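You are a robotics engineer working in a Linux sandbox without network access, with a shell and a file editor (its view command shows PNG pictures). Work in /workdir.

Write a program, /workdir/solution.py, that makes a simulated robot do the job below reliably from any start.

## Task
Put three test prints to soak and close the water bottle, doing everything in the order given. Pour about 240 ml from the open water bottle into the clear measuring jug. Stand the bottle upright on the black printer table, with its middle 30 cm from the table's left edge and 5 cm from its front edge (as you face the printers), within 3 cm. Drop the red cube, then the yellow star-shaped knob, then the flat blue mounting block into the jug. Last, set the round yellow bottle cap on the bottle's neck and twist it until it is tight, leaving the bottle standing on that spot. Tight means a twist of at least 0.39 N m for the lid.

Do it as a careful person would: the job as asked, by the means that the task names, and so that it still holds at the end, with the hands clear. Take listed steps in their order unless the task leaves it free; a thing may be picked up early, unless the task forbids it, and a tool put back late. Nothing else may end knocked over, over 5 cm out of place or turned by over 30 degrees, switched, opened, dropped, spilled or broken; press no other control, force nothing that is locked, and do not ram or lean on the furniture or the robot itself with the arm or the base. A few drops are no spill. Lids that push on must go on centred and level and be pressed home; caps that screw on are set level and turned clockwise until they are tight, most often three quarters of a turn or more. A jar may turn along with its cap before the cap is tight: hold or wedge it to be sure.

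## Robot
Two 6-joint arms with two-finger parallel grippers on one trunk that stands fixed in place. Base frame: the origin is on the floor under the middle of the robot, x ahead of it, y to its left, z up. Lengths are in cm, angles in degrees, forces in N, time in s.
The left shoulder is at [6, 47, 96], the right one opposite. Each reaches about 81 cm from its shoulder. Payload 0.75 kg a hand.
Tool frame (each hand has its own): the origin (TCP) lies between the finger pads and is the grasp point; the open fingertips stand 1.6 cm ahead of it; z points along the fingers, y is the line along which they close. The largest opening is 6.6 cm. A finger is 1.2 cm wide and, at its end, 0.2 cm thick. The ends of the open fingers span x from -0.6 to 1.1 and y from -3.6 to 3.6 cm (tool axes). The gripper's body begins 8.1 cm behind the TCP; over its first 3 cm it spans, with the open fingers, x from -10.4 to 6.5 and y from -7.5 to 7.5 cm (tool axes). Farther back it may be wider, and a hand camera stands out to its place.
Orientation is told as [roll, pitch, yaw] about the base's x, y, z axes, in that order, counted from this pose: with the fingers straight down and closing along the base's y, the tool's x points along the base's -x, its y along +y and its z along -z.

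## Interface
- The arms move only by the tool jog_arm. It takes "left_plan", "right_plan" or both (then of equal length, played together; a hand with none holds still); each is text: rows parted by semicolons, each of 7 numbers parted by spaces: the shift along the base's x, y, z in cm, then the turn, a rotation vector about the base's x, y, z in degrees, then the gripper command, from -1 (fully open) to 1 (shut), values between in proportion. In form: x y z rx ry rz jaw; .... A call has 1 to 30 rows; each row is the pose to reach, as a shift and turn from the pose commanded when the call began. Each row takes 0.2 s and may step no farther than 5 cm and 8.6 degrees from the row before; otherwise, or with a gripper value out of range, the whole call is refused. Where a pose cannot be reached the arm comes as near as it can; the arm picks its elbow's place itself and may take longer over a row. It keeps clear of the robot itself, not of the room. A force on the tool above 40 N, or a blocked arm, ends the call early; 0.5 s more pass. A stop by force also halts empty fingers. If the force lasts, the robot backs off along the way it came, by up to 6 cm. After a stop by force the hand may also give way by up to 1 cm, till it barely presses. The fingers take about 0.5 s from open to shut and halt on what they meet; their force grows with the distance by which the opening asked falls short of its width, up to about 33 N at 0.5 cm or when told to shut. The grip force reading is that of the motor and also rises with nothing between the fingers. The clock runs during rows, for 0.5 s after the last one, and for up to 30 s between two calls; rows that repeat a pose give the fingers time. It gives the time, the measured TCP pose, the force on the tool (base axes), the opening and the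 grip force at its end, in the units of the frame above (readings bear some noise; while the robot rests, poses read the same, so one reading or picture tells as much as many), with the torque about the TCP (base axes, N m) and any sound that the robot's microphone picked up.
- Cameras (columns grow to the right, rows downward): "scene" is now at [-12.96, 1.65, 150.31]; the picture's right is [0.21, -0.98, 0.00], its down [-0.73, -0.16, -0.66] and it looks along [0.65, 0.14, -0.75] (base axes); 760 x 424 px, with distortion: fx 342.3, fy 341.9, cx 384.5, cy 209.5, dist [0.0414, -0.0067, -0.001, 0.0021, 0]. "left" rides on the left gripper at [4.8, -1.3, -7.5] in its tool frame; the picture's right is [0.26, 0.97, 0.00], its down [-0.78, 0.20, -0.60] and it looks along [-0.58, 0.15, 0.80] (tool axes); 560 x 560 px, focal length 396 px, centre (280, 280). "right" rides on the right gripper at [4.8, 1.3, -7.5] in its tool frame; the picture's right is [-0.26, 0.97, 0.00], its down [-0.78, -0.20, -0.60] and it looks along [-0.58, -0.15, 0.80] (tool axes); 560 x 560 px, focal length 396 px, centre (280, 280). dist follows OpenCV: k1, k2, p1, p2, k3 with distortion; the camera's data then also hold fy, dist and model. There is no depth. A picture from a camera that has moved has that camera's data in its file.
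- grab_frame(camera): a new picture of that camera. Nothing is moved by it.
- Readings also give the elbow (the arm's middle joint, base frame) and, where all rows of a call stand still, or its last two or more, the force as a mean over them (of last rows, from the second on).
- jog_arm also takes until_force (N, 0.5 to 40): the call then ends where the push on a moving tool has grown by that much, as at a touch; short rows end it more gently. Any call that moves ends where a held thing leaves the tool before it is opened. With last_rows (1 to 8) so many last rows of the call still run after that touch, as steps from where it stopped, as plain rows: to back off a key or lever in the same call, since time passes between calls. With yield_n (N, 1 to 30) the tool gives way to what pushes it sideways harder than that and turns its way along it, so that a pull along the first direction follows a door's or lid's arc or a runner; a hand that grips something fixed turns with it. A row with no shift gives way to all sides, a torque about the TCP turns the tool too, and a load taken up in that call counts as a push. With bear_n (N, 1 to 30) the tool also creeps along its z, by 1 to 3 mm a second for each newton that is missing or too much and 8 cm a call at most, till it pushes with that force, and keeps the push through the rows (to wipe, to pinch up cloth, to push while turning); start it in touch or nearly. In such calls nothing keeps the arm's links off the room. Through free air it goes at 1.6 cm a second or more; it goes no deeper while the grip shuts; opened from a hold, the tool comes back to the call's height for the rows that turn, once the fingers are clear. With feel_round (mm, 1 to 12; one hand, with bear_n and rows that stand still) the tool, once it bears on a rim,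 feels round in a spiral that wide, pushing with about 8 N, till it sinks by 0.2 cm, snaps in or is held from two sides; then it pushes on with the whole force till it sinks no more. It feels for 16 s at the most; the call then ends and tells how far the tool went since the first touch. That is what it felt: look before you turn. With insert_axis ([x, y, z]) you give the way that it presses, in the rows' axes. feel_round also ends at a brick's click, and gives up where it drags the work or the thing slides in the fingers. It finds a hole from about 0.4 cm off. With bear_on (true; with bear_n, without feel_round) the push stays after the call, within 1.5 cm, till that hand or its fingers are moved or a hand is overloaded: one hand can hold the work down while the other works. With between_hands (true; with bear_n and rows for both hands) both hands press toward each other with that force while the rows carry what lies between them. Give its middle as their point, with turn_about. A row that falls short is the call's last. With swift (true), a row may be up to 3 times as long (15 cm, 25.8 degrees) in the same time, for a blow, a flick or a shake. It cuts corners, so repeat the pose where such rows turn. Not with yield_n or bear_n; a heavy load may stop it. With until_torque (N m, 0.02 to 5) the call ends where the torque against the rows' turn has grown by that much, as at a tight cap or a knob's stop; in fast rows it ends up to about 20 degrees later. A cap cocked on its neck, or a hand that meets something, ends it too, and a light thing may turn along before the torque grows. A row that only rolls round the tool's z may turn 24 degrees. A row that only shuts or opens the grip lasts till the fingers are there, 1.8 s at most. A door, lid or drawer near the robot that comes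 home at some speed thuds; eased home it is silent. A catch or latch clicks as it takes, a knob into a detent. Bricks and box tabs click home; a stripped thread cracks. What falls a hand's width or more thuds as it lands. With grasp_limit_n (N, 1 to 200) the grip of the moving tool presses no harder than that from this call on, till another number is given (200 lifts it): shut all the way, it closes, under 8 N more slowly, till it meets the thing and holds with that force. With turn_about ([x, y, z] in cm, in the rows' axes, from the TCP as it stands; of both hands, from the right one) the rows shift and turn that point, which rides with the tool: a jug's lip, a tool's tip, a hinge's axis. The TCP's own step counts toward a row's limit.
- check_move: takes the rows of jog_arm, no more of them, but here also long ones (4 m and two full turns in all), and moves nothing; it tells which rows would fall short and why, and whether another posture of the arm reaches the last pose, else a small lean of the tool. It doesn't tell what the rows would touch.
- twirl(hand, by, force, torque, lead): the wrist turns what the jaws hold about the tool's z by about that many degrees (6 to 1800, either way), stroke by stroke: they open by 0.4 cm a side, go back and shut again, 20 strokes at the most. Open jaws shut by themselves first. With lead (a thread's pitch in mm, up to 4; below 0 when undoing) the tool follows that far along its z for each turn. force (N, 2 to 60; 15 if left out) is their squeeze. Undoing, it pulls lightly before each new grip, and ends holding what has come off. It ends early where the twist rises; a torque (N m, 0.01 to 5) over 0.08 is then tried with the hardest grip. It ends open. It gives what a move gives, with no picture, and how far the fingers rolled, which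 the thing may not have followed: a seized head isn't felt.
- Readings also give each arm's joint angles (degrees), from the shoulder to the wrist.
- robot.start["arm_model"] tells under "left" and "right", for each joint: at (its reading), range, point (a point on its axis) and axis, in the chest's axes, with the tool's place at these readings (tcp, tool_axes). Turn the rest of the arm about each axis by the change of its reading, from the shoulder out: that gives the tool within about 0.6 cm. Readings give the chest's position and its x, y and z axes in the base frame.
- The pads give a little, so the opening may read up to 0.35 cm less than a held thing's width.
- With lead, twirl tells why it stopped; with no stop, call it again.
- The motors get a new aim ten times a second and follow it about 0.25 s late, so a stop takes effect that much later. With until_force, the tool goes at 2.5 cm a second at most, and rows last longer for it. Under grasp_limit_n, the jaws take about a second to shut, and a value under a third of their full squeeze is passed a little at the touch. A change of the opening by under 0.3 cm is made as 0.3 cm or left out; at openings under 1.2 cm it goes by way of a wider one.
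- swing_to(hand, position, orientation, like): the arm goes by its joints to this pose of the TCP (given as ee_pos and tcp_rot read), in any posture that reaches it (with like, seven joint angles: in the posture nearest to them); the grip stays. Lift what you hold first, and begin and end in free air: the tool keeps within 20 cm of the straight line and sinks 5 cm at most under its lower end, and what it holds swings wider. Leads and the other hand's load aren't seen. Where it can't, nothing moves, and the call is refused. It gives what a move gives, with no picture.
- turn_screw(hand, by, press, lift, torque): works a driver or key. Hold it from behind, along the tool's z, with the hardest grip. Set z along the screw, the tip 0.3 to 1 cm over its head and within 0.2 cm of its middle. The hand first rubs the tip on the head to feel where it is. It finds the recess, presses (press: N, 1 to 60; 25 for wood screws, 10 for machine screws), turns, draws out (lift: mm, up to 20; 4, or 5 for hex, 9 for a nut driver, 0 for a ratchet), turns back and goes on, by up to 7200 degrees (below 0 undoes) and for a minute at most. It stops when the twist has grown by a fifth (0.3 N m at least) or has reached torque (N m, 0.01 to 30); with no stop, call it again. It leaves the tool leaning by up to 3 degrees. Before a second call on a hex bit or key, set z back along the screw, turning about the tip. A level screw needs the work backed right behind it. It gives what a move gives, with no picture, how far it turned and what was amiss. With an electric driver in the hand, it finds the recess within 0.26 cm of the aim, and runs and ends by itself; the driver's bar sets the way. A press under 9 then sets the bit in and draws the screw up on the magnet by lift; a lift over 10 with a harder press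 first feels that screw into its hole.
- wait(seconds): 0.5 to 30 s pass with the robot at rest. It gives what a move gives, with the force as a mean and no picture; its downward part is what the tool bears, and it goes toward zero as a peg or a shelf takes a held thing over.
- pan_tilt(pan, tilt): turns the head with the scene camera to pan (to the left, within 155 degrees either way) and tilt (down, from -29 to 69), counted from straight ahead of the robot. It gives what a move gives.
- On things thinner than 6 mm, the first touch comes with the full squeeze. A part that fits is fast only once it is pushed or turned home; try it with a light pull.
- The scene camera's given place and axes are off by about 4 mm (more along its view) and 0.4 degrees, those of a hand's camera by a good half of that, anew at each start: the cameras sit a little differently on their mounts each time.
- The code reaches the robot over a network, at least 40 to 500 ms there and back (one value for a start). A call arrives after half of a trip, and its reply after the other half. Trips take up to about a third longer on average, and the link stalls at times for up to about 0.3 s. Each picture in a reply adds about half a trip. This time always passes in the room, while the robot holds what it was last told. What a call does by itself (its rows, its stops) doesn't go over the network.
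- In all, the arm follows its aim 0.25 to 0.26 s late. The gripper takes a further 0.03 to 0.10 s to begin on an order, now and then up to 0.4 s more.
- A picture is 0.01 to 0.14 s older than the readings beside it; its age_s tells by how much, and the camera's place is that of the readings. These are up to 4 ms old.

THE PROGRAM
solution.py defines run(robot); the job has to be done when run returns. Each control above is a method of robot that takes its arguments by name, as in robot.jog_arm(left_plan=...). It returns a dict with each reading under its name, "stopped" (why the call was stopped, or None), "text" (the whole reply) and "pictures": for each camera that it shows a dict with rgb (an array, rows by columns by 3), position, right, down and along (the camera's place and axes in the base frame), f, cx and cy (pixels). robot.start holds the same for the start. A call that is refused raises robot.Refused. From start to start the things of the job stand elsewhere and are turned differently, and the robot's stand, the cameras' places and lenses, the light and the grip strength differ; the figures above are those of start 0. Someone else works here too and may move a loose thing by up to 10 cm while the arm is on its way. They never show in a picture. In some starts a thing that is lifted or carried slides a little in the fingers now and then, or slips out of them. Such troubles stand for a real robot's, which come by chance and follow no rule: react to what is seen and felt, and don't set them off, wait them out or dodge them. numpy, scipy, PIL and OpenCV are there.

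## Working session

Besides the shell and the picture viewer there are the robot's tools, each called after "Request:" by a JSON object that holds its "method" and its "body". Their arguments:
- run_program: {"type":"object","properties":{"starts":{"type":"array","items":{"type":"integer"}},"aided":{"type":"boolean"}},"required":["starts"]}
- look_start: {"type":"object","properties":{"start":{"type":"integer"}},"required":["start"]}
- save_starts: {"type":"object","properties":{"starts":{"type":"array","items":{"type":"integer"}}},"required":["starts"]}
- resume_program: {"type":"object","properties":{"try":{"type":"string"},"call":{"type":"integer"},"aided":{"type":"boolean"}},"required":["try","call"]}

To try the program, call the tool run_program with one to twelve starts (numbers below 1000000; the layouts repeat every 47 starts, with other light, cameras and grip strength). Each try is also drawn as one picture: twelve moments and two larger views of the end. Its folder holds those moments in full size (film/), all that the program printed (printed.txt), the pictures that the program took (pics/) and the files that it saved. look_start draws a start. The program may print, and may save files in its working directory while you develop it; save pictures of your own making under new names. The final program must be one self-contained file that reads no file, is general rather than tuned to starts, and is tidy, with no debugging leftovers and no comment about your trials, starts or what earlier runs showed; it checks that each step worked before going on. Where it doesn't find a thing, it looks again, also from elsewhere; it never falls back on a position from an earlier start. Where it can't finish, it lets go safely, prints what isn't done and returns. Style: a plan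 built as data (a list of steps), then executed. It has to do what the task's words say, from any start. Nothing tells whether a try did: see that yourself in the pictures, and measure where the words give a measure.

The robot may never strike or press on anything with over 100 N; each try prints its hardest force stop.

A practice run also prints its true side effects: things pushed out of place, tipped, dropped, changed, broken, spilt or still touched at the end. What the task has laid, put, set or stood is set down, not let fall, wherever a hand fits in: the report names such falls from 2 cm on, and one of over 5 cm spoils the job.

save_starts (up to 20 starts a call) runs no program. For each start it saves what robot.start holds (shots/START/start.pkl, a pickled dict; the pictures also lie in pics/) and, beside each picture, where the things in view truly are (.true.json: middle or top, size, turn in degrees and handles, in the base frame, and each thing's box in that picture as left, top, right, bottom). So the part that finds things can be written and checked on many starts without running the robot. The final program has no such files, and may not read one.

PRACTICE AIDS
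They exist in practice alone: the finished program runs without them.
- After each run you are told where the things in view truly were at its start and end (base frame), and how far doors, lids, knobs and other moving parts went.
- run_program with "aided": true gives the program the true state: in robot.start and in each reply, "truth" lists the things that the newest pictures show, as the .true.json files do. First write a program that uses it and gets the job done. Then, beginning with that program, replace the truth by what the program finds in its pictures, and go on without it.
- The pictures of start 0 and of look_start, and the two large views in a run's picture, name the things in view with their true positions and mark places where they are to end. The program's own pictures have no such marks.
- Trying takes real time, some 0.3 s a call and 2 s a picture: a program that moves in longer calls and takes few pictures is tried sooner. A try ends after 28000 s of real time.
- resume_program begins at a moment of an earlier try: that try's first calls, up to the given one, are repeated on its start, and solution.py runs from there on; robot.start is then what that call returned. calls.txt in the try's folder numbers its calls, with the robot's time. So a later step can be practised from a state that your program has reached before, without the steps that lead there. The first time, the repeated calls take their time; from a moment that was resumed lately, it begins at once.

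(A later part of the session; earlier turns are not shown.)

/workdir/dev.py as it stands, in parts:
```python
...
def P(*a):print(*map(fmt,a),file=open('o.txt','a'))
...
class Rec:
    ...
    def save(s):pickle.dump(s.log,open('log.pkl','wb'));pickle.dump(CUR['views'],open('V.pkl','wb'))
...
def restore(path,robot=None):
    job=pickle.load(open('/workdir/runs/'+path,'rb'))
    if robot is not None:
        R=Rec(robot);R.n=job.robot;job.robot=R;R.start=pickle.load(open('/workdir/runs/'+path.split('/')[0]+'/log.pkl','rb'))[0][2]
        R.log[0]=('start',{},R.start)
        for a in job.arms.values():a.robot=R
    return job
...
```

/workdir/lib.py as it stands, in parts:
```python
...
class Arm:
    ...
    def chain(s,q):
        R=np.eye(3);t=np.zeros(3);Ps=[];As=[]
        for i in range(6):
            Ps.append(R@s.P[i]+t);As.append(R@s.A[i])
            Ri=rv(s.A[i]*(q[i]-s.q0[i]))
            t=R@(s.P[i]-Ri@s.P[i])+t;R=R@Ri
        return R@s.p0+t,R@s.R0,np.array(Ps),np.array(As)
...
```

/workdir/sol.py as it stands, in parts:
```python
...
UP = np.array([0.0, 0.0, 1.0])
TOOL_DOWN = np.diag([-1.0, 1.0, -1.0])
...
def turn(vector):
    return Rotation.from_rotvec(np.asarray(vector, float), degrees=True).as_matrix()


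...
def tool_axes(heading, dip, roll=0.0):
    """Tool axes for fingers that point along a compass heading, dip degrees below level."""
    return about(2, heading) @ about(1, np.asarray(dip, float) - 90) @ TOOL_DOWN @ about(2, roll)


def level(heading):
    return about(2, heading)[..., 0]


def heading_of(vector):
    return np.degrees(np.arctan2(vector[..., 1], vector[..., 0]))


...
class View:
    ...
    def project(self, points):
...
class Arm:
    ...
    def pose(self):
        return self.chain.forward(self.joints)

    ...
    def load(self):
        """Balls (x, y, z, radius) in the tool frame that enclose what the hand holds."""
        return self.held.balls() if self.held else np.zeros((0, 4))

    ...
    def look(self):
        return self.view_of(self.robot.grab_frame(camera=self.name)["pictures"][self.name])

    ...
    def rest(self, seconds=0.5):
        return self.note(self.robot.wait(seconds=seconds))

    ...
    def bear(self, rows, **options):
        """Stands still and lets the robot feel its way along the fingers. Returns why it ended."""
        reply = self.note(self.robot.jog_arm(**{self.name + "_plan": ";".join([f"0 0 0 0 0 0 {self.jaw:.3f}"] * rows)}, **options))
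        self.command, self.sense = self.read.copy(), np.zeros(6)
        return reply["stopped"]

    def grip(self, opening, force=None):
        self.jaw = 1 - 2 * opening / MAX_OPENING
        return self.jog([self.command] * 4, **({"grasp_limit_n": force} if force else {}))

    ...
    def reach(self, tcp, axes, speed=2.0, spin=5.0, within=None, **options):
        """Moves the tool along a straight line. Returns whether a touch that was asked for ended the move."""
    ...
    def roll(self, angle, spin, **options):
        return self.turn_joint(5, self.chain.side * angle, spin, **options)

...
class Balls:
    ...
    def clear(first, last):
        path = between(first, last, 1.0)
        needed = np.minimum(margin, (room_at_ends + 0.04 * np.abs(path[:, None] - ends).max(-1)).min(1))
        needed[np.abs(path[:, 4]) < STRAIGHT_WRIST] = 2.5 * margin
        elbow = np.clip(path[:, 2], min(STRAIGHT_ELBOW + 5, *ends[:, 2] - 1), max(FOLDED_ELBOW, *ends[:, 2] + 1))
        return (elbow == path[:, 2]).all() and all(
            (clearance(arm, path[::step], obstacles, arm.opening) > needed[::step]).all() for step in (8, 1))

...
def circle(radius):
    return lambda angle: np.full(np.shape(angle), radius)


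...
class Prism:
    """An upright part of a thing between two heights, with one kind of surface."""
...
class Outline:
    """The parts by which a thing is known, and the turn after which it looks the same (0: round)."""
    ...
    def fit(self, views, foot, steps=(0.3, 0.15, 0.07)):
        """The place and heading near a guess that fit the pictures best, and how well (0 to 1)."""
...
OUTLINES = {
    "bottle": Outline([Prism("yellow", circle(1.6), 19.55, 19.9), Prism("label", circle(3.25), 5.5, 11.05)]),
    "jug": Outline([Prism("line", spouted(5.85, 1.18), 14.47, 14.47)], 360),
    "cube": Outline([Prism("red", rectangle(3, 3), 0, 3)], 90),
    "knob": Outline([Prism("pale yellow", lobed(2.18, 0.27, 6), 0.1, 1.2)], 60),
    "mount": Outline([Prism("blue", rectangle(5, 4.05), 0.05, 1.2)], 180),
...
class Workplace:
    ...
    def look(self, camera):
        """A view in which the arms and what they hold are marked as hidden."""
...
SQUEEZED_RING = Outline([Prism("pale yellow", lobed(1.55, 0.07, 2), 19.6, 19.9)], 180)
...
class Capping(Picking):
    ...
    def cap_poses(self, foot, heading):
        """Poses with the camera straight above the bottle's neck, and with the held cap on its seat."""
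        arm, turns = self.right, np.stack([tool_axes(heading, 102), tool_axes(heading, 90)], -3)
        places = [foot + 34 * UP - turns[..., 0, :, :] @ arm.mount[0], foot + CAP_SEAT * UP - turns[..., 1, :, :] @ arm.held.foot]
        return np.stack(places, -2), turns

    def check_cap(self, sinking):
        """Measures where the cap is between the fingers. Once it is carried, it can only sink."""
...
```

Request:
{"method": "resume_program", "body": {"try": "026_start6", "call": 298, "aided": true}}

```text
start 6: the program ran to its end; ended at 833 s after 232 calls; force stops 0; side effects: water bottle is still touched; water bottle/cap is still touched; picture: runs/030_start6/film.png
truly, at the start (base frame, cm): water bottle middle [43.5, -8.6, 86.6], turned -179.0 degrees; measuring jug middle [37.3, 9.5, 83.2], turned -14.0 degrees; printer table top [40.0, -2.0, 76.0], turned -90.0 degrees; printed cube middle [32.0, -3.0, 77.5], turned -149.0 degrees; printed knob middle [43.4, -16.5, 77.3], turned 170.0 degrees; printed mount middle [44.0, -23.0, 77.0], turned -90.0 degrees; belt tension knob middle [48.7, -4.0, 81.6], turned to 150.0 degrees (shut 0.0, open 180.0); lid middle [33.0, -9.0, 76.6], turned -90.0 degrees; printed bracket middle [35.1, -23.8, 77.0], turned 2.0 degrees; blue mount brass insert middle [44.0, -23.0, 78.3], slid to -0.0 (shut 0.0, open 0.6); printed fan cover middle [39.3, -31.3, 77.3], turned -85.0 degrees; data cable middle [51.8, -2.8, 78.5]; filament scrap middle [47.7, -24.1, 76.2], turned -70.0 degrees; motor cable middle [62.9, 10.1, 82.9]
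truly, at the end (base frame, cm): water bottle middle [34.1, -14.9, 86.6], turned -165.0 degrees; measuring jug middle [37.3, 9.5, 83.2], turned -14.0 degrees; printer table top [40.0, -2.0, 76.0], turned -90.0 degrees; printed cube middle [37.6, 11.7, 80.4], turned -160.0 degrees; printed knob middle [37.0, 7.7, 80.6], turned 138.0 degrees; printed mount middle [33.3, 10.2, 79.6], turned -93.0 degrees; lid middle [34.2, -15.0, 98.9], turned 72.0 degrees; printed bracket middle [35.1, -23.8, 77.0], turned 2.0 degrees; belt tension knob middle [48.7, -4.0, 81.6], turned to 150.0 degrees (shut 0.0, open 180.0); printed fan cover middle [39.3, -31.3, 77.3], turned -85.0 degrees; data cable middle [51.8, -2.8, 78.5]; small printer print key middle [57.5, -24.7, 79.6], slid to -0.0 (shut 0.0, open 0.2); small build plate middle [63.9, -4.8, 85.4], turned -90.0 degrees; small printer bed middle [64.7, -4.8, 84.8], slid to 0.0 (shut 0.0, open 19.0); large printer print key middle [32.9, -51.0, 81.1], slid to -0.0 (shut 0.0, open 0.2); motor cable middle [62.9, 10.1, 82.9]
truly, parts that move: belt tension knob turns from 0 (shut) to 180 (open) degrees: 150 at the start, 150 to 150 on the way, 150 at the end; blue mount brass insert slides from 0 (shut) to 6 (open) mm: -0 at the start, -0 to -0 on the way, -0 at the end; large printer print key slides from 0 (shut) to 2 (open) mm: -0 at the start, -0 to -0 on the way, -0 at the end; large printer heat key slides from 0 (shut) to 2 (open) mm: -0 at the start, -0 to -0 on the way, -0 at the end; large printer park key slides from 0 (shut) to 2 (open) mm: -0 at the start, -0 to -0 on the way, -0 at the end; small printer print key slides from 0 (shut) to 2 (open) mm: -0 at the start, -0 to -0 on the way, -0 at the end; small printer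 heat key slides from 0 (shut) to 2 (open) mm: -0 at the start, -0 to -0 on the way, -0 at the end; small printer park key slides from 0 (shut) to 2 (open) mm: -0 at the start, -0 to -0 on the way, -0 at the end
```

```bash
cd /workdir; cat runs/030_start6/o.txt | cut -c1-300
```

```text
302 bottle -50 8 2.51 [-0.24 0.16 0. ] 0.46
305 check bottle [-0.19 0.14 0. ] 0.37
305 check jug [0. -0. 0.] 0.46
314 pick cap right [0.69 10. 90. 0. 5. ] [0.11 -0.07 0. ] 0 0.95
318 at [0.02 0.01 -0. ] [2.1 1.6 7.7]
321 opening 2.99
322 cap in hand [0.02 -0. 1.72] [-0.05 0.07 1.72]
326 cap in hand [-0.05 0.07 1.72] [-0.05 0.07 1.87]
round [0.08 -0.07 0. ] 0.62
oval [0.15 0.01 0. ] 0.27
335 (0 0) [0.05 -0.02 1.36] -> [0.24 0.08 0.56] ([0.3 0.1 11.2] 2 0) [-1.14 0.79 0.06]
up [0.22 0.09 1.57] ([0.3 0.2 12.4] 0 0)
362 (0.20 0) [0.21 -0.01 1.41] -> [0.26 -0.04 0.55] ([0.3 0. 11.3] 1 0) [-0.68 0.98 -0.24]
up [0.21 -0.11 1.55] ([0.3 -0.1 12.3] 0 0)
381 (0 0.20) [0.03 0.18 1.37] -> [0.01 0.14 0.55] ([0.1 0.2 11.3] 2 0) [-1.09 0.92 0.06]
up [-0.02 -0.05 1.49] ([0. 0. 12.3] 1 0)
398 (-0.20 0) [-0.19 0. 1.46] -> [-0.24 0.02 0.57] ([-0.2 0.1 11.3] 1 0) [-1.09 0.61 -0.06]
up [-0.33 -0.02 1.54] ([-0.3 0. 12.3] 0 0)
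421 (0 -0.20) [-0.1 -0.25 1.37] -> [-0.06 -0.25 0.61] ([0. -0.2 11.3] 1 0) [-0.81 1.03 -0.04]
up [-0.11 -0.35 1.76] ([0. -0.3 12.6] 0 0)
442 (-0.15 -0.15) [-0.2 -0.15 1.38] -> [-0.19 -0.15 0.62] ([-0.1 -0.1 11.4] 1 0) [-1.01 0.96 -0.24]
up [-0.19 -0.35 1.44] ([-0.1 -0.3 12.2] 0 0)
460 (0.15 -0.15) [0.18 -0.13 1.43] -> [0.22 -0.14 0.58] ([0.3 -0.1 11.3] 2 0) [-1.22 0.99 -0.43]
up [0.12 -0.27 1.57] ([0.2 -0.2 12.4] 0 0)
483 (0.15 0.15) [0.13 0.14 1.45] -> [0.27 0.4 0.54] ([0.3 0.4 11.2] 1 0) [-0.73 0.53 -0.15]
up [0.2 0.41 1.56] ([0.3 0.5 12.3] 0 0)
504 (-0.15 0.15) [-0.11 0.17 1.47] -> [-0.1 0.35 0.57] ([0. 0.4 11.3] 1 0) [-0.95 1.09 0.07]
up [-0.11 0.38 1.46] ([0. 0.4 12.2] 0 0)
521 (0 0) [-0.01 -0.01 1.34] -> [0.03 -0.15 0.98] ([0.1 -0.1 11.8] 0 0) [-0.07 0.25 -0.06]
up [0.05 -0.18 1.47] ([0.1 -0.1 12.2] 1 0)
```

```bash
cd /workdir; ls runs/030_start6/*.pkl; cat > t27.py <<'P'
from dev import *
def run(robot):
    J=restore('030_start6/state327.pkl',robot);R=J.robot
    try:
        arm,steady=J.right,J.left
        def T():
            a,b=R.true['lid'],R.true['water bottle']
            return np.array(a['centre'])-b['centre'],a['tilt'],b['tilt'],b['centre'],b['yaw']
        steady.grip(0,40)
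        seat,axes=J.seat,J.seat_axes
        (above,_),(tilted,_)=J.cap_poses(J.neck.foot,200)
        for off in [(0,0),(.2,0),(0,.2),(-.2,0),(0,-.2),(-.15,-.15),(.15,-.15),(.15,.15),(-.15,.15),(0,0)]:
            arm.rest();J.check_cap(True)
            neck=SQUEEZED_RING.fit([J.look('right')],J.neck.foot)
            (above, seat), (tilted, axes) = J.cap_poses(neck.foot, 200)
            arm.reach(seat + 1.3 * UP+[*off,0], axes, 0.7, within=0.1)
            a=arm.pose[0]-seat;J.look('right');t=arm.time
            why=arm.bear(3,bear_n=4,feel_round=3)
            P(R.n,off,a,'->',arm.pose[0]-seat,T(),arm.time-t);J.look('right')
            arm.reach(arm.pose[0] + 2.5 * UP, axes, 0.4)
            P('    up',arm.pose[0]-seat,T())
            if T()[0][2]<11.5 or T()[1]>8:break
            arm.reach(above, tilted, 1.0)
    except Exception:P(traceback.format_exc()[-900:])
    finally:R.save()
P
```

```text
runs/030_start6/V.pkl
runs/030_start6/log.pkl
runs/030_start6/state327.pkl
```

Request:
{"method": "resume_program", "body": {"try": "030_start6", "call": 327, "aided": true}}

```text
start 6: the program ran to its end; ended at 846 s after 112 calls; force stops 0; side effects: water bottle is still touched; water bottle/cap is still touched; picture: runs/031_start6/film.png
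truly, at the start (base frame, cm): water bottle middle [43.5, -8.6, 86.6], turned -179.0 degrees; measuring jug middle [37.3, 9.5, 83.2], turned -14.0 degrees; printer table top [40.0, -2.0, 76.0], turned -90.0 degrees; printed cube middle [32.0, -3.0, 77.5], turned -149.0 degrees; printed knob middle [43.4, -16.5, 77.3], turned 170.0 degrees; printed mount middle [44.0, -23.0, 77.0], turned -90.0 degrees; belt tension knob middle [48.7, -4.0, 81.6], turned to 150.0 degrees (shut 0.0, open 180.0); lid middle [33.0, -9.0, 76.6], turned -90.0 degrees; printed bracket middle [35.1, -23.8, 77.0], turned 2.0 degrees; blue mount brass insert middle [44.0, -23.0, 78.3], slid to -0.0 (shut 0.0, open 0.6); printed fan cover middle [39.3, -31.3, 77.3], turned -85.0 degrees; data cable middle [51.8, -2.8, 78.5]; filament scrap middle [47.7, -24.1, 76.2], turned -70.0 degrees; motor cable middle [62.9, 10.1, 82.9]
truly, at the end (base frame, cm): water bottle middle [34.2, -14.8, 86.7], turned -165.0 degrees; measuring jug middle [37.3, 9.5, 83.2], turned -14.0 degrees; printer table top [40.0, -2.0, 76.0], turned -90.0 degrees; printed cube middle [37.6, 11.7, 80.4], turned -160.0 degrees; printed knob middle [37.0, 7.7, 80.6], turned 138.0 degrees; printed mount middle [33.3, 10.2, 79.6], turned -93.0 degrees; lid middle [31.2, -14.3, 100.3], turned 72.0 degrees; printed bracket middle [35.1, -23.8, 77.0], turned 2.0 degrees; belt tension knob middle [48.7, -4.0, 81.6], turned to 150.0 degrees (shut 0.0, open 180.0); printed fan cover middle [39.3, -31.3, 77.3], turned -85.0 degrees; data cable middle [51.8, -2.8, 78.5]; small build plate middle [63.9, -4.8, 85.4], turned -90.0 degrees; large printer print key middle [32.9, -51.0, 81.1], slid to -0.0 (shut 0.0, open 0.2); motor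 cable middle [62.9, 10.1, 82.9]; small printer head middle [72.9, -17.2, 93.9], slid to -0.0 (shut -22.0, open 0.0); small printer middle [73.1, -9.6, 99.6], turned -90.0 degrees
truly, parts that move: belt tension knob turns from 0 (shut) to 180 (open) degrees: 150 at the start, 150 to 150 on the way, 150 at the end; blue mount brass insert slides from 0 (shut) to 6 (open) mm: -0 at the start, -0 to -0 on the way, -0 at the end; large printer print key slides from 0 (shut) to 2 (open) mm: -0 at the start, -0 to -0 on the way, -0 at the end; large printer heat key slides from 0 (shut) to 2 (open) mm: -0 at the start, -0 to -0 on the way, -0 at the end; large printer park key slides from 0 (shut) to 2 (open) mm: -0 at the start, -0 to -0 on the way, -0 at the end; small printer print key slides from 0 (shut) to 2 (open) mm: -0 at the start, -0 to -0 on the way, -0 at the end; small printer heat key slides from 0 (shut) to 2 (open) mm: -0 at the start, -0 to -0 on the way, -0 at the end; small printer park key slides from 0 (shut) to 2 (open) mm: -0 at the start, -0 to -0 on the way, -0 at the end
```

```bash
cd /workdir; cat runs/031_start6/o.txt | cut -c1-300
```

```text
330 cap in hand [-0.05 0.07 1.87] [-0.05 0.07 1.89]
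336 (0 0) [0.06 -0.05 1.22] -> [0.18 -0.1 -0.16] ([0. 0. 10.6] 0 0 (34.10 -14.90 86.70) -166.00) 19.20
up [-0.04 -0.13 0.81] ([-0.1 0. 11.5] 1 0 (34.00 -15.00 86.70) -166.00)
341 cap in hand [-0.05 0.07 1.89] [-0.05 0.07 1.84]
STOP 347 jog_arm stopped in row 3 (right hand): it sank and bears again, or is held from two sides; the commanded pose is now the measure
347 (0.20 0) [0.23 -0.01 1.28] -> [0.42 0.07 -0.06] ([0.1 0.1 10.6] 1 1 (34.10 -14.80 86.70) -166.00) 15.70
up [0.36 0. 2. ] ([0.1 0.1 12.7] 1 1 (34.10 -14.90 86.70) -166.00)
352 cap in hand [-0.05 0.07 1.84] [-0.05 0.07 1.84]
358 (0 0.20) [0.05 0.22 1.28] -> [0.49 -0.1 0.61] ([0.5 0.2 11.3] 1 1 (34.20 -14.90 86.70) -165.00) 18.20
up [0.28 0.18 1.87] ([0.2 0.5 12.6] 2 1 (34.20 -14.90 86.70) -165.00)
363 cap in hand [-0.05 0.07 1.84] [-0.05 0.07 1.76]
369 (-0.20 0) [-0.18 0. 1.21] -> [0.01 0.22 0.69] ([0.2 0.4 11.3] 1 1 (34.20 -14.80 86.70) -165.00) 18.20
up [-0.33 0.08 1.94] ([-0.2 0.3 12.6] 2 1 (34.20 -14.90 86.70) -165.00)
374 cap in hand [-0.05 0.07 1.76] [-0.05 0.07 1.82]
STOP 381 jog_arm stopped in row 3 (right hand): it sank and bears again, or is held from two sides; the commanded pose is now the measure
381 (0 -0.20) [-0. -0.19 1.24] -> [0.2 -0.04 -0.06] ([0.2 0. 10.6] 1 1 (34.20 -14.80 86.70) -166.00) 9.00
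up [0.12 -0.01 2.32] ([0.2 0.1 12.9] 2 1 (34.10 -14.90 86.80) -166.00)
386 cap in hand [-0.05 0.07 1.82] [-0.05 0.07 1.76]
392 (-0.15 -0.15) [-0.17 -0.09 1.3 ] -> [0.08 0.15 0.67] ([0.2 0.2 11.3] 1 1 (34.20 -14.80 86.70) -166.00) 18.20
up [-0.03 -0.22 2.15] ([0.1 -0.2 12.8] 3 1 (34.20 -14.80 86.70) -166.00)
397 cap in hand [-0.05 0.07 1.76] [-0.05 0.07 1.76]
403 (0.15 -0.15) [0.17 -0.16 1.25] -> [0.32 -0.06 0.57] ([0.6 0.1 11.2] 4 0 (34.10 -14.80 86.70) -166.00) 18.20
up [0.53 -0.3 2.46] ([0.7 -0.1 13.1] 5 0 (34.20 -14.80 86.70) -166.00)
408 cap in hand [-0.05 0.07 1.76] [-0.05 0.07 1.7 ]
414 (0.15 0.15) [0.16 0.14 1.35] -> [0.42 0.27 0.69] ([0.5 0.3 11.3] 3 1 (34.20 -14.70 86.70) -166.00) 18.20
up [0.15 0.33 2.36] ([0.2 0.4 13. ] 5 0 (34.20 -14.80 86.70) -166.00)
419 cap in hand [-0.05 0.07 1.7 ] [-0.05 0.07 1.71]
425 (-0.15 0.15) [-0.18 0.18 1.26] -> [0.02 0.38 0.76] ([0.1 0.4 11.4] 2 1 (34.20 -14.70 86.70) -165.00) 18.30
up [-0.21 0.46 2.11] ([-0.1 0.6 12.7] 6 0 (34.20 -14.80 86.70) -166.00)
430 cap in hand [-0.05 0.07 1.71] [-0.05 0.07 1.68]
436 (0 0) [-0. -0.02 1.27] -> [0.12 0.11 0.68] ([0.3 0.3 11.3] 4 0 (34.20 -14.80 86.70) -165.00) 18.20
up [0.02 0.07 2.85] ([0.1 0.2 13.4] 5 0 (34.20 -14.80 86.70) -165.00)
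```

```bash
cd /workdir; cat > t27.py <<'P'
from dev import *
def run(robot):
    J=restore('030_start6/state327.pkl',robot);R=J.robot
    try:
        arm,steady=J.right,J.left
        def T():
            a,b=R.true['lid'],R.true['water bottle']
            return np.array(a['centre'])-b['centre'],a['tilt'],b['tilt'],b['centre'],b['yaw']
        H=200
        def pose(foot,lean,out,high):
            axes=turn(lean*level(H))@tool_axes(H,90)
            return foot+(21.3+high)*UP+out*level(H-90)-axes@arm.held.foot,axes
        def where(foot):
            tcp,axes=arm.pose;d=tcp+axes@arm.held.foot-foot-21.3*UP
            return np.array([d@level(H-90),d@level(H),d[2]])
        for k,(grip,off) in enumerate([(8,(0,0)),(8,(.25,0)),(8,(-.25,0)),(0,(0,0)),(0,(.25,0)),(0,(-.25,0)),(40,(0,0)),(40,(.25,0)),(40,(-.25,0))]):
            if k==3:steady.grip(6.6)
            if k==6:steady.grip(0,40)
            arm.rest();J.check_cap(True)
            neck=(SQUEEZED_RING if grip>10 else Outline([Prism("pale yellow", circle(1.6), 19.6, 19.9)])).fit([J.look('right')],J.neck.foot)
            (above, seat), (tilted, axes) = J.cap_poses(neck.foot, H)
            f=neck.foot+off[0]*level(H);t=arm.time
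            arm.reach(*pose(f,22,1.0,1.8),0.7)
            arm.reach(*pose(f,22,0.9,0.2),0.4,within=0.1)
            P(R.n,grip,off,'ready',where(neck.foot),T())
            arm.reach(*pose(f,22,-0.4,0.15),0.2)
            P('     hooked',where(neck.foot),T())
            arm.reach(*pose(f,0,-0.6,-0.6),0.2,1.5)
            P('     level',where(neck.foot),T())
            arm.reach(*pose(f,0,0,-0.9),0.2,1.5)
            P('     seat',where(neck.foot),T(),arm.time-t);J.look('right')
            arm.reach(arm.pose[0] + 3 * UP, axes, 0.4)
            if T()[0][2]<11.5 or T()[1]>8:P('bad',T());break
            arm.reach(above, tilted, 1.0)
    except Exception:P(traceback.format_exc()[-900:])
    finally:R.save()
P
```

```text
(no output)
```

Request:
{"method": "resume_program", "body": {"try": "030_start6", "call": 327, "aided": true}}

```text
start 6: the program ran to its end; ended at 675 s after 68 calls; force stops 0; side effects: water bottle is still touched; water bottle/cap is still touched; picture: runs/032_start6/film.png
truly, at the start (base frame, cm): water bottle middle [43.5, -8.6, 86.6], turned -179.0 degrees; measuring jug middle [37.3, 9.5, 83.2], turned -14.0 degrees; printer table top [40.0, -2.0, 76.0], turned -90.0 degrees; printed cube middle [32.0, -3.0, 77.5], turned -149.0 degrees; printed knob middle [43.4, -16.5, 77.3], turned 170.0 degrees; printed mount middle [44.0, -23.0, 77.0], turned -90.0 degrees; belt tension knob middle [48.7, -4.0, 81.6], turned to 150.0 degrees (shut 0.0, open 180.0); lid middle [33.0, -9.0, 76.6], turned -90.0 degrees; printed bracket middle [35.1, -23.8, 77.0], turned 2.0 degrees; blue mount brass insert middle [44.0, -23.0, 78.3], slid to -0.0 (shut 0.0, open 0.6); printed fan cover middle [39.3, -31.3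, 77.3], turned -85.0 degrees; data cable middle [51.8, -2.8, 78.5]; filament scrap middle [47.7, -24.1, 76.2], turned -70.0 degrees; motor cable middle [62.9, 10.1, 82.9]
truly, at the end (base frame, cm): water bottle middle [33.5, -14.6, 89.2], turned -165.0 degrees; measuring jug middle [37.3, 9.5, 83.2], turned -14.0 degrees; printer table top [40.0, -2.0, 76.0], turned -90.0 degrees; printed cube middle [37.6, 11.7, 80.4], turned -160.0 degrees; printed knob middle [37.0, 7.7, 80.6], turned 138.0 degrees; printed mount middle [33.3, 10.2, 79.6], turned -93.0 degrees; lid middle [33.8, -14.5, 99.8], turned 71.0 degrees; printed bracket middle [35.1, -23.8, 77.0], turned 2.0 degrees; belt tension knob middle [48.7, -4.0, 81.6], turned to 150.0 degrees (shut 0.0, open 180.0); printed fan cover middle [39.3, -31.3, 77.3], turned -85.0 degrees; data cable middle [51.8, -2.8, 78.5]; small printer print key middle [57.5, -24.7, 79.6], slid to -0.0 (shut 0.0, open 0.2); small printer heat key middle [57.4, -26.8, 79.6], slid to -0.0 (shut 0.0, open 0.2); small printer park key middle [57.3, -28.9, 79.6], slid to -0.0 (shut 0.0, open 0.2); small build plate middle [63.9, -4.8, 85.4], turned -90.0 degrees; small printer bed middle [64.7, -4.8, 84.8], slid to 0.0 (shut 0.0, open 19.0)
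truly, parts that move: belt tension knob turns from 0 (shut) to 180 (open) degrees: 150 at the start, 150 to 150 on the way, 150 at the end; blue mount brass insert slides from 0 (shut) to 6 (open) mm: -0 at the start, -0 to -0 on the way, -0 at the end; small printer print key slides from 0 (shut) to 2 (open) mm: -0 at the start, -0 to -0 on the way, -0 at the end; small printer heat key slides from 0 (shut) to 2 (open) mm: -0 at the start, -0 to -0 on the way, -0 at the end; small printer park key slides from 0 (shut) to 2 (open) mm: -0 at the start, -0 to -0 on the way, -0 at the end; small printer bed slides from 0 (shut) to 190 (open) mm: 0 at the start, 0 to 0 on the way, 0 at the end
```

```bash
cd /workdir; cat runs/032_start6/o.txt | cut -c1-300
```

```text
329 cap in hand [-0.05 0.07 1.87] [-0.05 0.07 1.89]
336 8 (0 0) ready [0.85 -0.04 0.15] ([-0.2 1.2 11.5] 22 0 (34.10 -14.90 86.70) -165.00)
hooked [-0.12 0.02 0.1 ] ([0.1 0.3 11.4] 22 0 (34.10 -14.90 86.70) -165.00)
level [-0.4 0.24 -0.4 ] ([0.1 -0.3 11. ] 1 1 (34.10 -15.00 86.70) -165.00)
seat [-0.15 -0.11 -0.76] ([0.1 0. 10.6] 1 1 (34.30 -14.90 86.70) -165.00) 17.40
344 cap in hand [-0.05 0.07 1.89] [-0.05 0.07 1.87]
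349 8 (0.25 0) ready [0.92 0.18 0.1 ] ([-0.3 1.2 11.4] 22 1 (34.10 -15.00 86.70) -165.00)
hooked [-0.21 0.28 0.08] ([0. 0.1 11.4] 22 1 (34.10 -15.00 86.70) -165.00)
level [-0.5 0.34 -0.4 ] ([0.1 -0.4 11. ] 1 2 (34.10 -15.10 86.70) -165.00)
seat [-0.22 0.27 -0.68] ([0.1 -0.2 10.6] 1 1 (34.10 -15.00 86.80) -166.00) 15.20
357 cap in hand [-0.05 0.07 1.87] [-0.05 0.07 1.89]
363 8 (-0.25 0) ready [0.89 -0.19 0.11] ([-0.1 1.1 11.4] 21 1 (34.10 -14.90 86.70) -166.00)
hooked [-0.1 -0.34 0.33] ([0.4 0.2 11.6] 21 2 (34.10 -14.90 86.70) -166.00)
level [-0.59 -0.21 -0.07] ([0.5 -0.5 11.4] 1 2 (34.10 -15.00 86.70) -166.00)
seat [-0.25 -0.54 -0.09] ([0.6 -0.3 11.3] 1 2 (34.20 -14.80 86.70) -166.00) 16.60
372 cap in hand [-0.05 0.07 1.89] [-0.05 0.07 1.91]
377 0 (0 0) ready [0.83 0.07 0.15] ([-0.4 1.2 11.6] 21 0 (33.90 -14.60 86.60) -166.00)
hooked [-0.17 -0.28 0.07] ([0.2 0.6 11.4] 21 1 (34.00 -14.80 86.70) -166.00)
level [-0.64 0.03 -0.09] ([0.2 0. 11.3] 1 2 (33.90 -15.10 86.70) -166.00)
seat [0.04 -0.19 -0.2 ] ([0.2 0.2 11.3] 0 0 (33.90 -14.60 86.70) -166.00) 15.20
385 cap in hand [-0.05 0.07 1.91] [-0.05 0.07 1.9 ]
390 0 (0.25 0) ready [0.95 0.25 0.05] ([-0.5 1.3 11.5] 22 0 (33.90 -14.60 86.60) -166.00)
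hooked [-0.38 0.27 0.13] ([-0.1 0.1 11.5] 22 0 (33.90 -14.70 86.70) -166.00)
level [-0.59 0.34 -0.44] ([0. -0.3 11. ] 1 1 (33.90 -14.80 86.70) -166.00)
seat [-0.15 0.23 -0.81] ([0.1 0. 10.6] 1 1 (33.80 -14.70 86.70) -166.00) 15.00
bad ([0.3 0.1 10.6] 1 1 (33.50 -14.60 89.20) -165.00)
```

```bash
cd /workdir; cat > t27.py <<'P'
from dev import *
def run(robot):
    J=restore('030_start6/state327.pkl',robot);R=J.robot
    try:
        arm,steady=J.right,J.left
        def T():
            a,b=R.true['lid'],R.true['water bottle']
            return np.array(a['centre'])-b['centre'],a['tilt'],b['tilt'],b['centre'],b['yaw']
        rho=heading_of(J.neck.foot-arm.chain.shoulder)
        def pose(foot,lean,out,high):
            axes=turn(-lean*level(rho+90))@tool_axes(rho+160,90)
            return foot+(21.25+high)*UP-out*level(rho)-axes@arm.held.foot,axes
        def where(foot):
            tcp,axes=arm.pose;d=tcp+axes@arm.held.foot-foot-21.25*UP
            return np.array([-d@level(rho),d@level(rho+90),d[2]])
        L=28
        steady.grip(0,40)
        for k,(off,h) in enumerate([(0,.1),(.2,.1),(-.2,.1),(.35,.1),(-.35,.1),(0,-.15),(0,.35),(.2,-.15),(-.2,-.15),(0,.1)]):
            arm.reach(*pose(J.neck.foot,L,4.2,2.0),0.7)
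            arm.rest();J.check_cap(True)
            v=J.look('right')
            neck=SQUEEZED_RING.fit([v],J.neck.foot);n2=Outline([Prism("pale yellow", circle(1.6), 19.6, 19.9)]).fit([v],J.neck.foot)
            f=neck.foot+off*level(rho+90);t=arm.time
            arm.reach(*pose(f,L,1.6,h+.7),0.5)
            arm.reach(*pose(f,L,0.9,h),0.3,within=0.1);J.look('right')
            P(R.n,off,h,neck.foot-J.neck.foot,neck.quality,n2.foot-J.neck.foot,n2.quality,'ready',where(neck.foot),T(),arm.joints)
            arm.reach(*pose(f,L,-0.5,h),0.2)
            P('     hooked',where(neck.foot),T())
            arm.reach(*pose(f,0,-0.7,-0.65),0.2,1.5)
            P('     level',where(neck.foot),T())
            arm.reach(*pose(f,0,0,-0.9),0.2,1.5)
            P('     seat',where(neck.foot),T(),arm.time-t);J.look('right')
            arm.roll(-6,2)
            arm.reach(arm.pose[0] + 3 * UP, arm.pose[1], 0.4)
            if T()[0][2]<11.5 or T()[1]>8:P('bad',T());break
    except Exception:P(traceback.format_exc()[-900:])
    finally:R.save()
P
```

```text
(no output)
```

Request:
{"method": "resume_program", "body": {"try": "030_start6", "call": 327, "aided": true}}

```text
start 6: the program ran to its end; ended at 678 s after 70 calls; force stops 0; side effects: water bottle is still touched; water bottle/cap is still touched; picture: runs/033_start6/film.png
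truly, at the start (base frame, cm): water bottle middle [43.5, -8.6, 86.6], turned -179.0 degrees; measuring jug middle [37.3, 9.5, 83.2], turned -14.0 degrees; printer table top [40.0, -2.0, 76.0], turned -90.0 degrees; printed cube middle [32.0, -3.0, 77.5], turned -149.0 degrees; printed knob middle [43.4, -16.5, 77.3], turned 170.0 degrees; printed mount middle [44.0, -23.0, 77.0], turned -90.0 degrees; belt tension knob middle [48.7, -4.0, 81.6], turned to 150.0 degrees (shut 0.0, open 180.0); lid middle [33.0, -9.0, 76.6], turned -90.0 degrees; printed bracket middle [35.1, -23.8, 77.0], turned 2.0 degrees; blue mount brass insert middle [44.0, -23.0, 78.3], slid to -0.0 (shut 0.0, open 0.6); printed fan cover middle [39.3, -31.3, 77.3], turned -85.0 degrees; data cable middle [51.8, -2.8, 78.5]; filament scrap middle [47.7, -24.1, 76.2], turned -70.0 degrees; motor cable middle [62.9, 10.1, 82.9]
truly, at the end (base frame, cm): water bottle middle [34.2, -14.4, 86.8], turned -165.0 degrees; measuring jug middle [37.3, 9.5, 83.2], turned -14.0 degrees; printer table top [40.0, -2.0, 76.0], turned -90.0 degrees; printed cube middle [37.6, 11.7, 80.4], turned -160.0 degrees; printed knob middle [37.0, 7.7, 80.6], turned 138.0 degrees; printed mount middle [33.3, 10.2, 79.6], turned -93.0 degrees; lid middle [33.2, -13.3, 99.1], turned 84.0 degrees; printed bracket middle [35.1, -23.8, 77.0], turned 2.0 degrees; belt tension knob middle [48.7, -4.0, 81.6], turned to 150.0 degrees (shut 0.0, open 180.0); printed fan cover middle [39.3, -31.3, 77.3], turned -85.0 degrees; data cable middle [51.8, -2.8, 78.5]; small printer print key middle [57.5, -24.7, 79.6], slid to -0.0 (shut 0.0, open 0.2); small printer heat key middle [57.4, -26.8, 79.6], slid to -0.0 (shut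 0.0, open 0.2); small printer park key middle [57.3, -28.9, 79.6], slid to -0.0 (shut 0.0, open 0.2); small build plate middle [63.9, -4.8, 85.4], turned -90.0 degrees; small printer bed middle [64.7, -4.8, 84.8], slid to 0.0 (shut 0.0, open 19.0)
truly, parts that move: belt tension knob turns from 0 (shut) to 180 (open) degrees: 150 at the start, 150 to 150 on the way, 150 at the end; blue mount brass insert slides from 0 (shut) to 6 (open) mm: -0 at the start, -0 to -0 on the way, 0 at the end; small printer print key slides from 0 (shut) to 2 (open) mm: -0 at the start, -0 to -0 on the way, -0 at the end; small printer heat key slides from 0 (shut) to 2 (open) mm: -0 at the start, -0 to -0 on the way, -0 at the end; small printer park key slides from 0 (shut) to 2 (open) mm: -0 at the start, -0 to -0 on the way, -0 at the end; small printer bed slides from 0 (shut) to 190 (open) mm: 0 at the start, 0 to 0 on the way, 0 at the end
```

```bash
cd /workdir; cat runs/033_start6/o.txt | cut -c1-300
```

```text
331 cap in hand [-0.05 0.07 1.87] [-0.05 0.07 1.87]
340 0 0.10 [0.07 0.08 0. ] 0.74 [0.15 0.15 0. ] 0.57 ready [0.85 0.07 0.14] ([-0.8 -0.8 11.4] 28 0 (34.10 -14.90 86.70) -165.00) [49.93 -5.32 114.39 -0.25 42.65 -159.72]
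hooked [-0.25 -0.21 0. ] ([0. -0.1 11.3] 27 1 (34.30 -14.90 86.70) -165.00)
level [-0.8 -0.27 -0.7 ] ([0.2 0.3 10.7] 2 2 (34.70 -14.60 86.70) -165.00)
seat [-0.3 -0.04 -0.71] ([0.1 0.1 10.6] 1 1 (34.40 -14.70 86.70) -166.00) 19.90
349 cap in hand [-0.05 0.07 1.87] [-0.05 0.07 1.81]
355 0.20 0.10 [0. 0.46 0. ] 0.46 [0.07 0.48 0. ] 0.61 ready [0.81 0.19 0.13] ([-1. -0.4 11.4] 28 1 (34.20 -14.80 86.70) -166.00) [50.69 -4.59 113.62 -0.77 42.9 -158.56]
hooked [-0.31 -0.17 0.18] ([-0.2 0.2 11.4] 27 2 (34.40 -14.70 86.70) -165.00)
level [-0.72 -0.18 -0.64] ([0.1 0.6 10.6] 3 3 (34.60 -14.50 86.80) -166.00)
seat [-0.34 -0. -0.63] ([0. 0.4 10.7] 2 2 (34.40 -14.60 86.70) -166.00) 16.40
364 cap in hand [-0.05 0.07 1.81] [-0.05 0.07 1.66]
371 -0.20 0.10 [-0.08 0.82 0. ] 0.45 [-0.15 0.9 0. ] 0.44 ready [0.91 -0.16 0.09] ([-0.7 -0.5 11.1] 27 3 (34.10 -14.60 86.80) -164.00) [50.66 -4.03 113.29 -0.91 42.86 -158.72]
hooked [-0.26 -0.19 0.02] ([-0.2 0.3 11.1] 26 3 (34.30 -14.50 86.80) -164.00)
level [-0.72 -0.42 -0.58] ([0.1 0.6 10.6] 3 3 (34.70 -14.30 86.80) -164.00)
seat [-0.38 -0.27 -0.59] ([0. 0.5 10.7] 3 3 (34.50 -14.40 86.70) -164.00) 18.00
380 cap in hand [-0.05 0.07 1.66] [-0.05 0.07 1.49]
391 0.35 0.10 [0.08 0.82 0. ] 0.57 [0.11 0.89 0. ] 0.54 ready [0.84 0.22 0.19] ([-1.2 -0.4 11.1] 27 2 (34.40 -14.40 86.70) -164.00) [51.24 -3.68 113.08 -1.65 42.45 -157.34]
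hooked [-0.1 0.17 0.34] ([-0.9 0.1 11.2] 27 4 (34.70 -14.20 86.80) -164.00)
level [-0.74 0.18 0.32] ([-0.4 0.7 11.3] 2 5 (34.80 -14.10 86.80) -164.00)
seat [-0.29 0.37 -0.39] ([-0.7 0.6 11. ] 21 4 (34.60 -14.20 86.80) -164.00) 23.00
bad ([-1. 1.1 12.3] 20 4 (34.20 -14.40 86.80) -165.00)
```

```bash
cd /workdir; python3 - <<'P'
s=open('t27.py').read()
s=s.replace("steady.grip(0,40)","steady.grip(6.6)")
s=s.replace("neck=SQUEEZED_RING.fit([v],J.neck.foot);n2=Outline([Prism(\"pale yellow\", circle(1.6), 19.6, 19.9)]).fit([v],J.neck.foot)","neck=Outline([Prism(\"pale yellow\", circle(1.6), 19.6, 19.9)]).fit([v],J.neck.foot)")
s=s.replace("n2.foot-J.neck.foot,n2.quality,","").replace(",T(),arm.joints)",",T())")
open('t27.py','w').write(s)
P
```

```text
(no output)
```

Request:
{"method": "resume_program", "body": {"try": "030_start6", "call": 327, "aided": true}}

```text
start 6: the program ran to its end; ended at 594 s after 17 calls; force stops 0; side effects: water bottle is still touched; water bottle/cap is still touched; picture: runs/034_start6/film.png
truly, at the start (base frame, cm): water bottle middle [43.5, -8.6, 86.6], turned -179.0 degrees; measuring jug middle [37.3, 9.5, 83.2], turned -14.0 degrees; printer table top [40.0, -2.0, 76.0], turned -90.0 degrees; printed cube middle [32.0, -3.0, 77.5], turned -149.0 degrees; printed knob middle [43.4, -16.5, 77.3], turned 170.0 degrees; printed mount middle [44.0, -23.0, 77.0], turned -90.0 degrees; belt tension knob middle [48.7, -4.0, 81.6], turned to 150.0 degrees (shut 0.0, open 180.0); lid middle [33.0, -9.0, 76.6], turned -90.0 degrees; printed bracket middle [35.1, -23.8, 77.0], turned 2.0 degrees; blue mount brass insert middle [44.0, -23.0, 78.3], slid to -0.0 (shut 0.0, open 0.6); printed fan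 cover middle [39.3, -31.3, 77.3], turned -85.0 degrees; data cable middle [51.8, -2.8, 78.5]; filament scrap middle [47.7, -24.1, 76.2], turned -70.0 degrees; motor cable middle [62.9, 10.1, 82.9]
truly, at the end (base frame, cm): water bottle middle [34.0, -15.0, 89.2], turned -162.0 degrees; measuring jug middle [37.3, 9.5, 83.2], turned -14.0 degrees; printer table top [40.0, -2.0, 76.0], turned -90.0 degrees; printed cube middle [37.6, 11.7, 80.4], turned -160.0 degrees; printed knob middle [37.0, 7.7, 80.6], turned 138.0 degrees; printed mount middle [33.3, 10.2, 79.6], turned -93.0 degrees; lid middle [34.2, -14.6, 99.8], turned 87.0 degrees; printed bracket middle [35.1, -23.8, 77.0], turned 2.0 degrees; belt tension knob middle [48.7, -4.0, 81.6], turned to 150.0 degrees (shut 0.0, open 180.0); printed fan cover middle [39.3, -31.3, 77.3], turned -85.0 degrees; data cable middle [51.8, -2.8, 78.5]; small printer print key middle [57.5, -24.7, 79.6], slid to -0.0 (shut 0.0, open 0.2); small printer heat key middle [57.4, -26.8, 79.6], slid to -0.0 (shut 0.0, open 0.2); small printer park key middle [57.3, -28.9, 79.6], slid to -0.0 (shut 0.0, open 0.2); filament scrap middle [55.2, -31.1, 76.5], turned -10.0 degrees; small build plate middle [63.9, -4.8, 85.4], turned -90.0 degrees
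truly, parts that move: belt tension knob turns from 0 (shut) to 180 (open) degrees: 150 at the start, 150 to 150 on the way, 150 at the end; blue mount brass insert slides from 0 (shut) to 6 (open) mm: -0 at the start, -0 to -0 on the way, 0 at the end; small printer print key slides from 0 (shut) to 2 (open) mm: -0 at the start, -0 to -0 on the way, -0 at the end; small printer heat key slides from 0 (shut) to 2 (open) mm: -0 at the start, -0 to -0 on the way, -0 at the end; small printer park key slides from 0 (shut) to 2 (open) mm: -0 at the start, -0 to -0 on the way, -0 at the end; small printer bed slides from 0 (shut) to 190 (open) mm: 0 at the start, 0 to 0 on the way, 0 at the end
```

```bash
cd /workdir; cat runs/034_start6/o.txt | cut -c1-300 | sed 's/ (3[0-9.]* -1[0-9.]* 86.[0-9]*) -16[0-9].00//'
```

```text
331 cap in hand [-0.05 0.07 1.87] [-0.05 0.07 1.89]
338 0 0.10 [-0.03 0.15 0. ] 0.62 ready [0.83 -0.02 0.09] ([-0.8 -0.8 11.5] 28 0)
hooked [-0.16 0.06 -0.03] ([-0.3 -0.1 11.3] 27 1)
level [-0.85 -0.09 -0.68] ([0.4 0.2 10.7] 2 2)
seat [-0.3 -0.04 -0.72] ([0.3 0.1 10.7] 2 1) 17.30
bad ([0.2 0.4 10.6] 3 2 (34.00 -15.00 89.20) -162.00)
```

```bash
cd /workdir; python3 - <<'P'
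s=open('t27.py').read()
s=s.replace("            arm.roll(-6,2)\n","            steady.grip(0,40);P('     held',where(neck.foot),T())\n            arm.roll(-8,2)\n")
s=s.replace("P('bad',T());break","P('bad',T());break\n            steady.grip(6.6)")
s=s.replace("            P('     hooked',where(neck.foot),T())\n","            hk=where(neck.foot)\n").replace("P('     level',where(neck.foot),T())","P('     hook',hk,'level',where(neck.foot),T())")
open('t27.py','w').write(s)
P
```

```text
(no output)
```

Request:
{"method": "resume_program", "body": {"try": "030_start6", "call": 327, "aided": true}}

```text
start 6: the program ran to its end; ended at 659 s after 58 calls; force stops 0; side effects: water bottle is still touched; water bottle/cap is still touched; picture: runs/035_start6/film.png
truly, at the start (base frame, cm): water bottle middle [43.5, -8.6, 86.6], turned -179.0 degrees; measuring jug middle [37.3, 9.5, 83.2], turned -14.0 degrees; printer table top [40.0, -2.0, 76.0], turned -90.0 degrees; printed cube middle [32.0, -3.0, 77.5], turned -149.0 degrees; printed knob middle [43.4, -16.5, 77.3], turned 170.0 degrees; printed mount middle [44.0, -23.0, 77.0], turned -90.0 degrees; belt tension knob middle [48.7, -4.0, 81.6], turned to 150.0 degrees (shut 0.0, open 180.0); lid middle [33.0, -9.0, 76.6], turned -90.0 degrees; printed bracket middle [35.1, -23.8, 77.0], turned 2.0 degrees; blue mount brass insert middle [44.0, -23.0, 78.3], slid to -0.0 (shut 0.0, open 0.6); printed fan cover middle [39.3, -31.3, 77.3], turned -85.0 degrees; data cable middle [51.8, -2.8, 78.5]; filament scrap middle [47.7, -24.1, 76.2], turned -70.0 degrees; motor cable middle [62.9, 10.1, 82.9]
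truly, at the end (base frame, cm): water bottle middle [33.7, -14.5, 86.8], turned -162.0 degrees; measuring jug middle [37.3, 9.5, 83.2], turned -14.0 degrees; printer table top [40.0, -2.0, 76.0], turned -90.0 degrees; printed cube middle [37.6, 11.7, 80.4], turned -160.0 degrees; printed knob middle [37.0, 7.7, 80.6], turned 138.0 degrees; printed mount middle [33.3, 10.2, 79.6], turned -93.0 degrees; lid middle [33.7, -14.5, 99.8], turned 87.0 degrees; printed bracket middle [35.1, -23.8, 77.0], turned 2.0 degrees; belt tension knob middle [48.7, -4.0, 81.6], turned to 150.0 degrees (shut 0.0, open 180.0); printed fan cover middle [39.3, -31.3, 77.3], turned -85.0 degrees; data cable middle [51.8, -2.8, 78.5]; small printer print key middle [57.5, -24.7, 79.6], slid to -0.0 (shut 0.0, open 0.2); small printer heat key middle [57.4, -26.8, 79.6], slid to -0.0 (shut 0.0, open 0.2); small printer park key middle [57.3, -28.9, 79.6], slid to -0.0 (shut 0.0, open 0.2); filament scrap middle [55.2, -31.1, 76.5], turned -10.0 degrees; small build plate middle [63.9, -4.8, 85.4], turned -90.0 degrees
truly, parts that move: belt tension knob turns from 0 (shut) to 180 (open) degrees: 150 at the start, 150 to 150 on the way, 150 at the end; blue mount brass insert slides from 0 (shut) to 6 (open) mm: -0 at the start, -0 to -0 on the way, 0 at the end; small printer print key slides from 0 (shut) to 2 (open) mm: -0 at the start, -0 to -0 on the way, -0 at the end; small printer heat key slides from 0 (shut) to 2 (open) mm: -0 at the start, -0 to -0 on the way, -0 at the end; small printer park key slides from 0 (shut) to 2 (open) mm: -0 at the start, -0 to -0 on the way, -0 at the end; small printer bed slides from 0 (shut) to 190 (open) mm: 0 at the start, 0 to 0 on the way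, 0 at the end
```

```bash
cd /workdir; cat runs/035_start6/o.txt | cut -c1-300 | sed 's/ (3[0-9.]* -1[0-9.]* 86.[0-9]*) -16[0-9].00//'
```

```text
331 cap in hand [-0.05 0.07 1.87] [-0.05 0.07 1.89]
342 0 0.10 [0.01 0.15 0. ] 0.65 ready [0.79 0.01 0.11] ([-0.8 -0.7 11.5] 28 0)
hook [-0.28 0.08 -0.06] level [-0.86 -0.09 -0.69] ([0.4 0.2 10.7] 3 2)
seat [-0.36 -0.05 -0.72] ([0.3 0.2 10.7] 2 1) 22.30
held [-0.36 -0.05 -0.72] ([0.2 0.1 10.6] 2 1)
353 cap in hand [-0.05 0.07 1.89] [-0.05 0.07 1.74]
359 0.20 0.10 [-0.23 0.45 0. ] 0.49 ready [0.85 0.16 0.11] ([-0.9 -0.6 11.3] 28 0)
hook [-0.36 0.33 0.03] level [-0.88 0.08 -0.63] ([0.4 0.7 10.6] 4 4)
seat [-0.16 0.21 -0.64] ([0.1 0.4 10.7] 2 2) 16.10
held [-0.16 0.21 -0.64] ([0. 0.3 10.6] 1 1)
370 cap in hand [-0.05 0.07 1.74] [-0.05 0.07 1.53]
378 -0.20 0.10 [-0.3 0.52 0. ] 0.48 ready [0.96 -0.17 0.01] ([-0.8 -0.9 11.1] 28 0)
hook [-0.52 -0.12 -0.02] level [-0.96 -0.3 -0.26] ([0.5 0.3 10.7] 12 3)
seat [-0.19 -0.26 -0.32] ([0.3 0. 10.8] 10 1) 19.20
held [-0.19 -0.26 -0.32] ([0.2 0. 10.8] 9 1)
bad ([0. 0. 13.] 10 0)
```

```bash
cd /workdir; cat > e28.py <<'P'
from dev import *
V=pickle.load(open('runs/035_start6/V.pkl','rb'))
J=restore('030_start6/state327.pkl')
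print([(v.n,v.name) for v in V])
def draw(v,rings,z=2.6,box=(150,60,260)):
    x0,y0,s=box
    im=cv2.resize(np.where(v.clear[...,None]>0,v.rgb,v.rgb//2+40)[y0:y0+s+100,x0:x0+s,::-1].astype(np.uint8),None,fx=z,fy=z,interpolation=cv2.INTER_CUBIC)
    for c,r in rings:
        for p in v.project(c+r*level(np.arange(0,360,10))):cv2.circle(im,tuple(np.round((p-[x0,y0]+.5)*z-.5).astype(int).tolist()),1,(255,0,0),-1)
    return im
v=V[0];f=OUTLINES['cap'].fit([v],TOOL_DOWN@[0,0,1.89]);print(TOOL_DOWN@f.foot,f.quality,J.right.errors[6:12])
a=draw(v,[(f.foot,1.63),(f.foot+1.15*UP,1.63)],box=(160,0,240))
v=V[1];f=Outline([Prism("pale yellow", circle(1.6), 19.6, 19.9)]).fit([v],J.neck.foot);print(f)
b=draw(v,[(f.foot+19.6*UP,1.6),(f.foot+19.9*UP,1.6),(f.foot+21.25*UP,1.38)],box=(160,0,240))
c=draw(V[2],[(f.foot+19.6*UP,1.6),(f.foot+19.9*UP,1.6),(f.foot+21.25*UP,1.38)],box=(160,0,240))
cv2.imwrite('v/a.png',np.hstack([a,b,c]))
P
python3 e28.py
```

```text
[(331, 'right'), (332, 'right'), (342, 'right'), (346, 'right'), (353, 'right'), (354, 'right'), (359, 'right'), (363, 'right'), (370, 'right'), (371, 'right'), (378, 'right'), (382, 'right')]
[-0.08 -0.01  1.89] 0.5594931755747115 [ 0.08 -0.23  0.01  0.12 -0.01  0.03]
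Found(foot=array([ 33.84, -14.6 ,  75.98]), heading=np.float64(0.0), quality=np.float64(0.6515924419675555))
```

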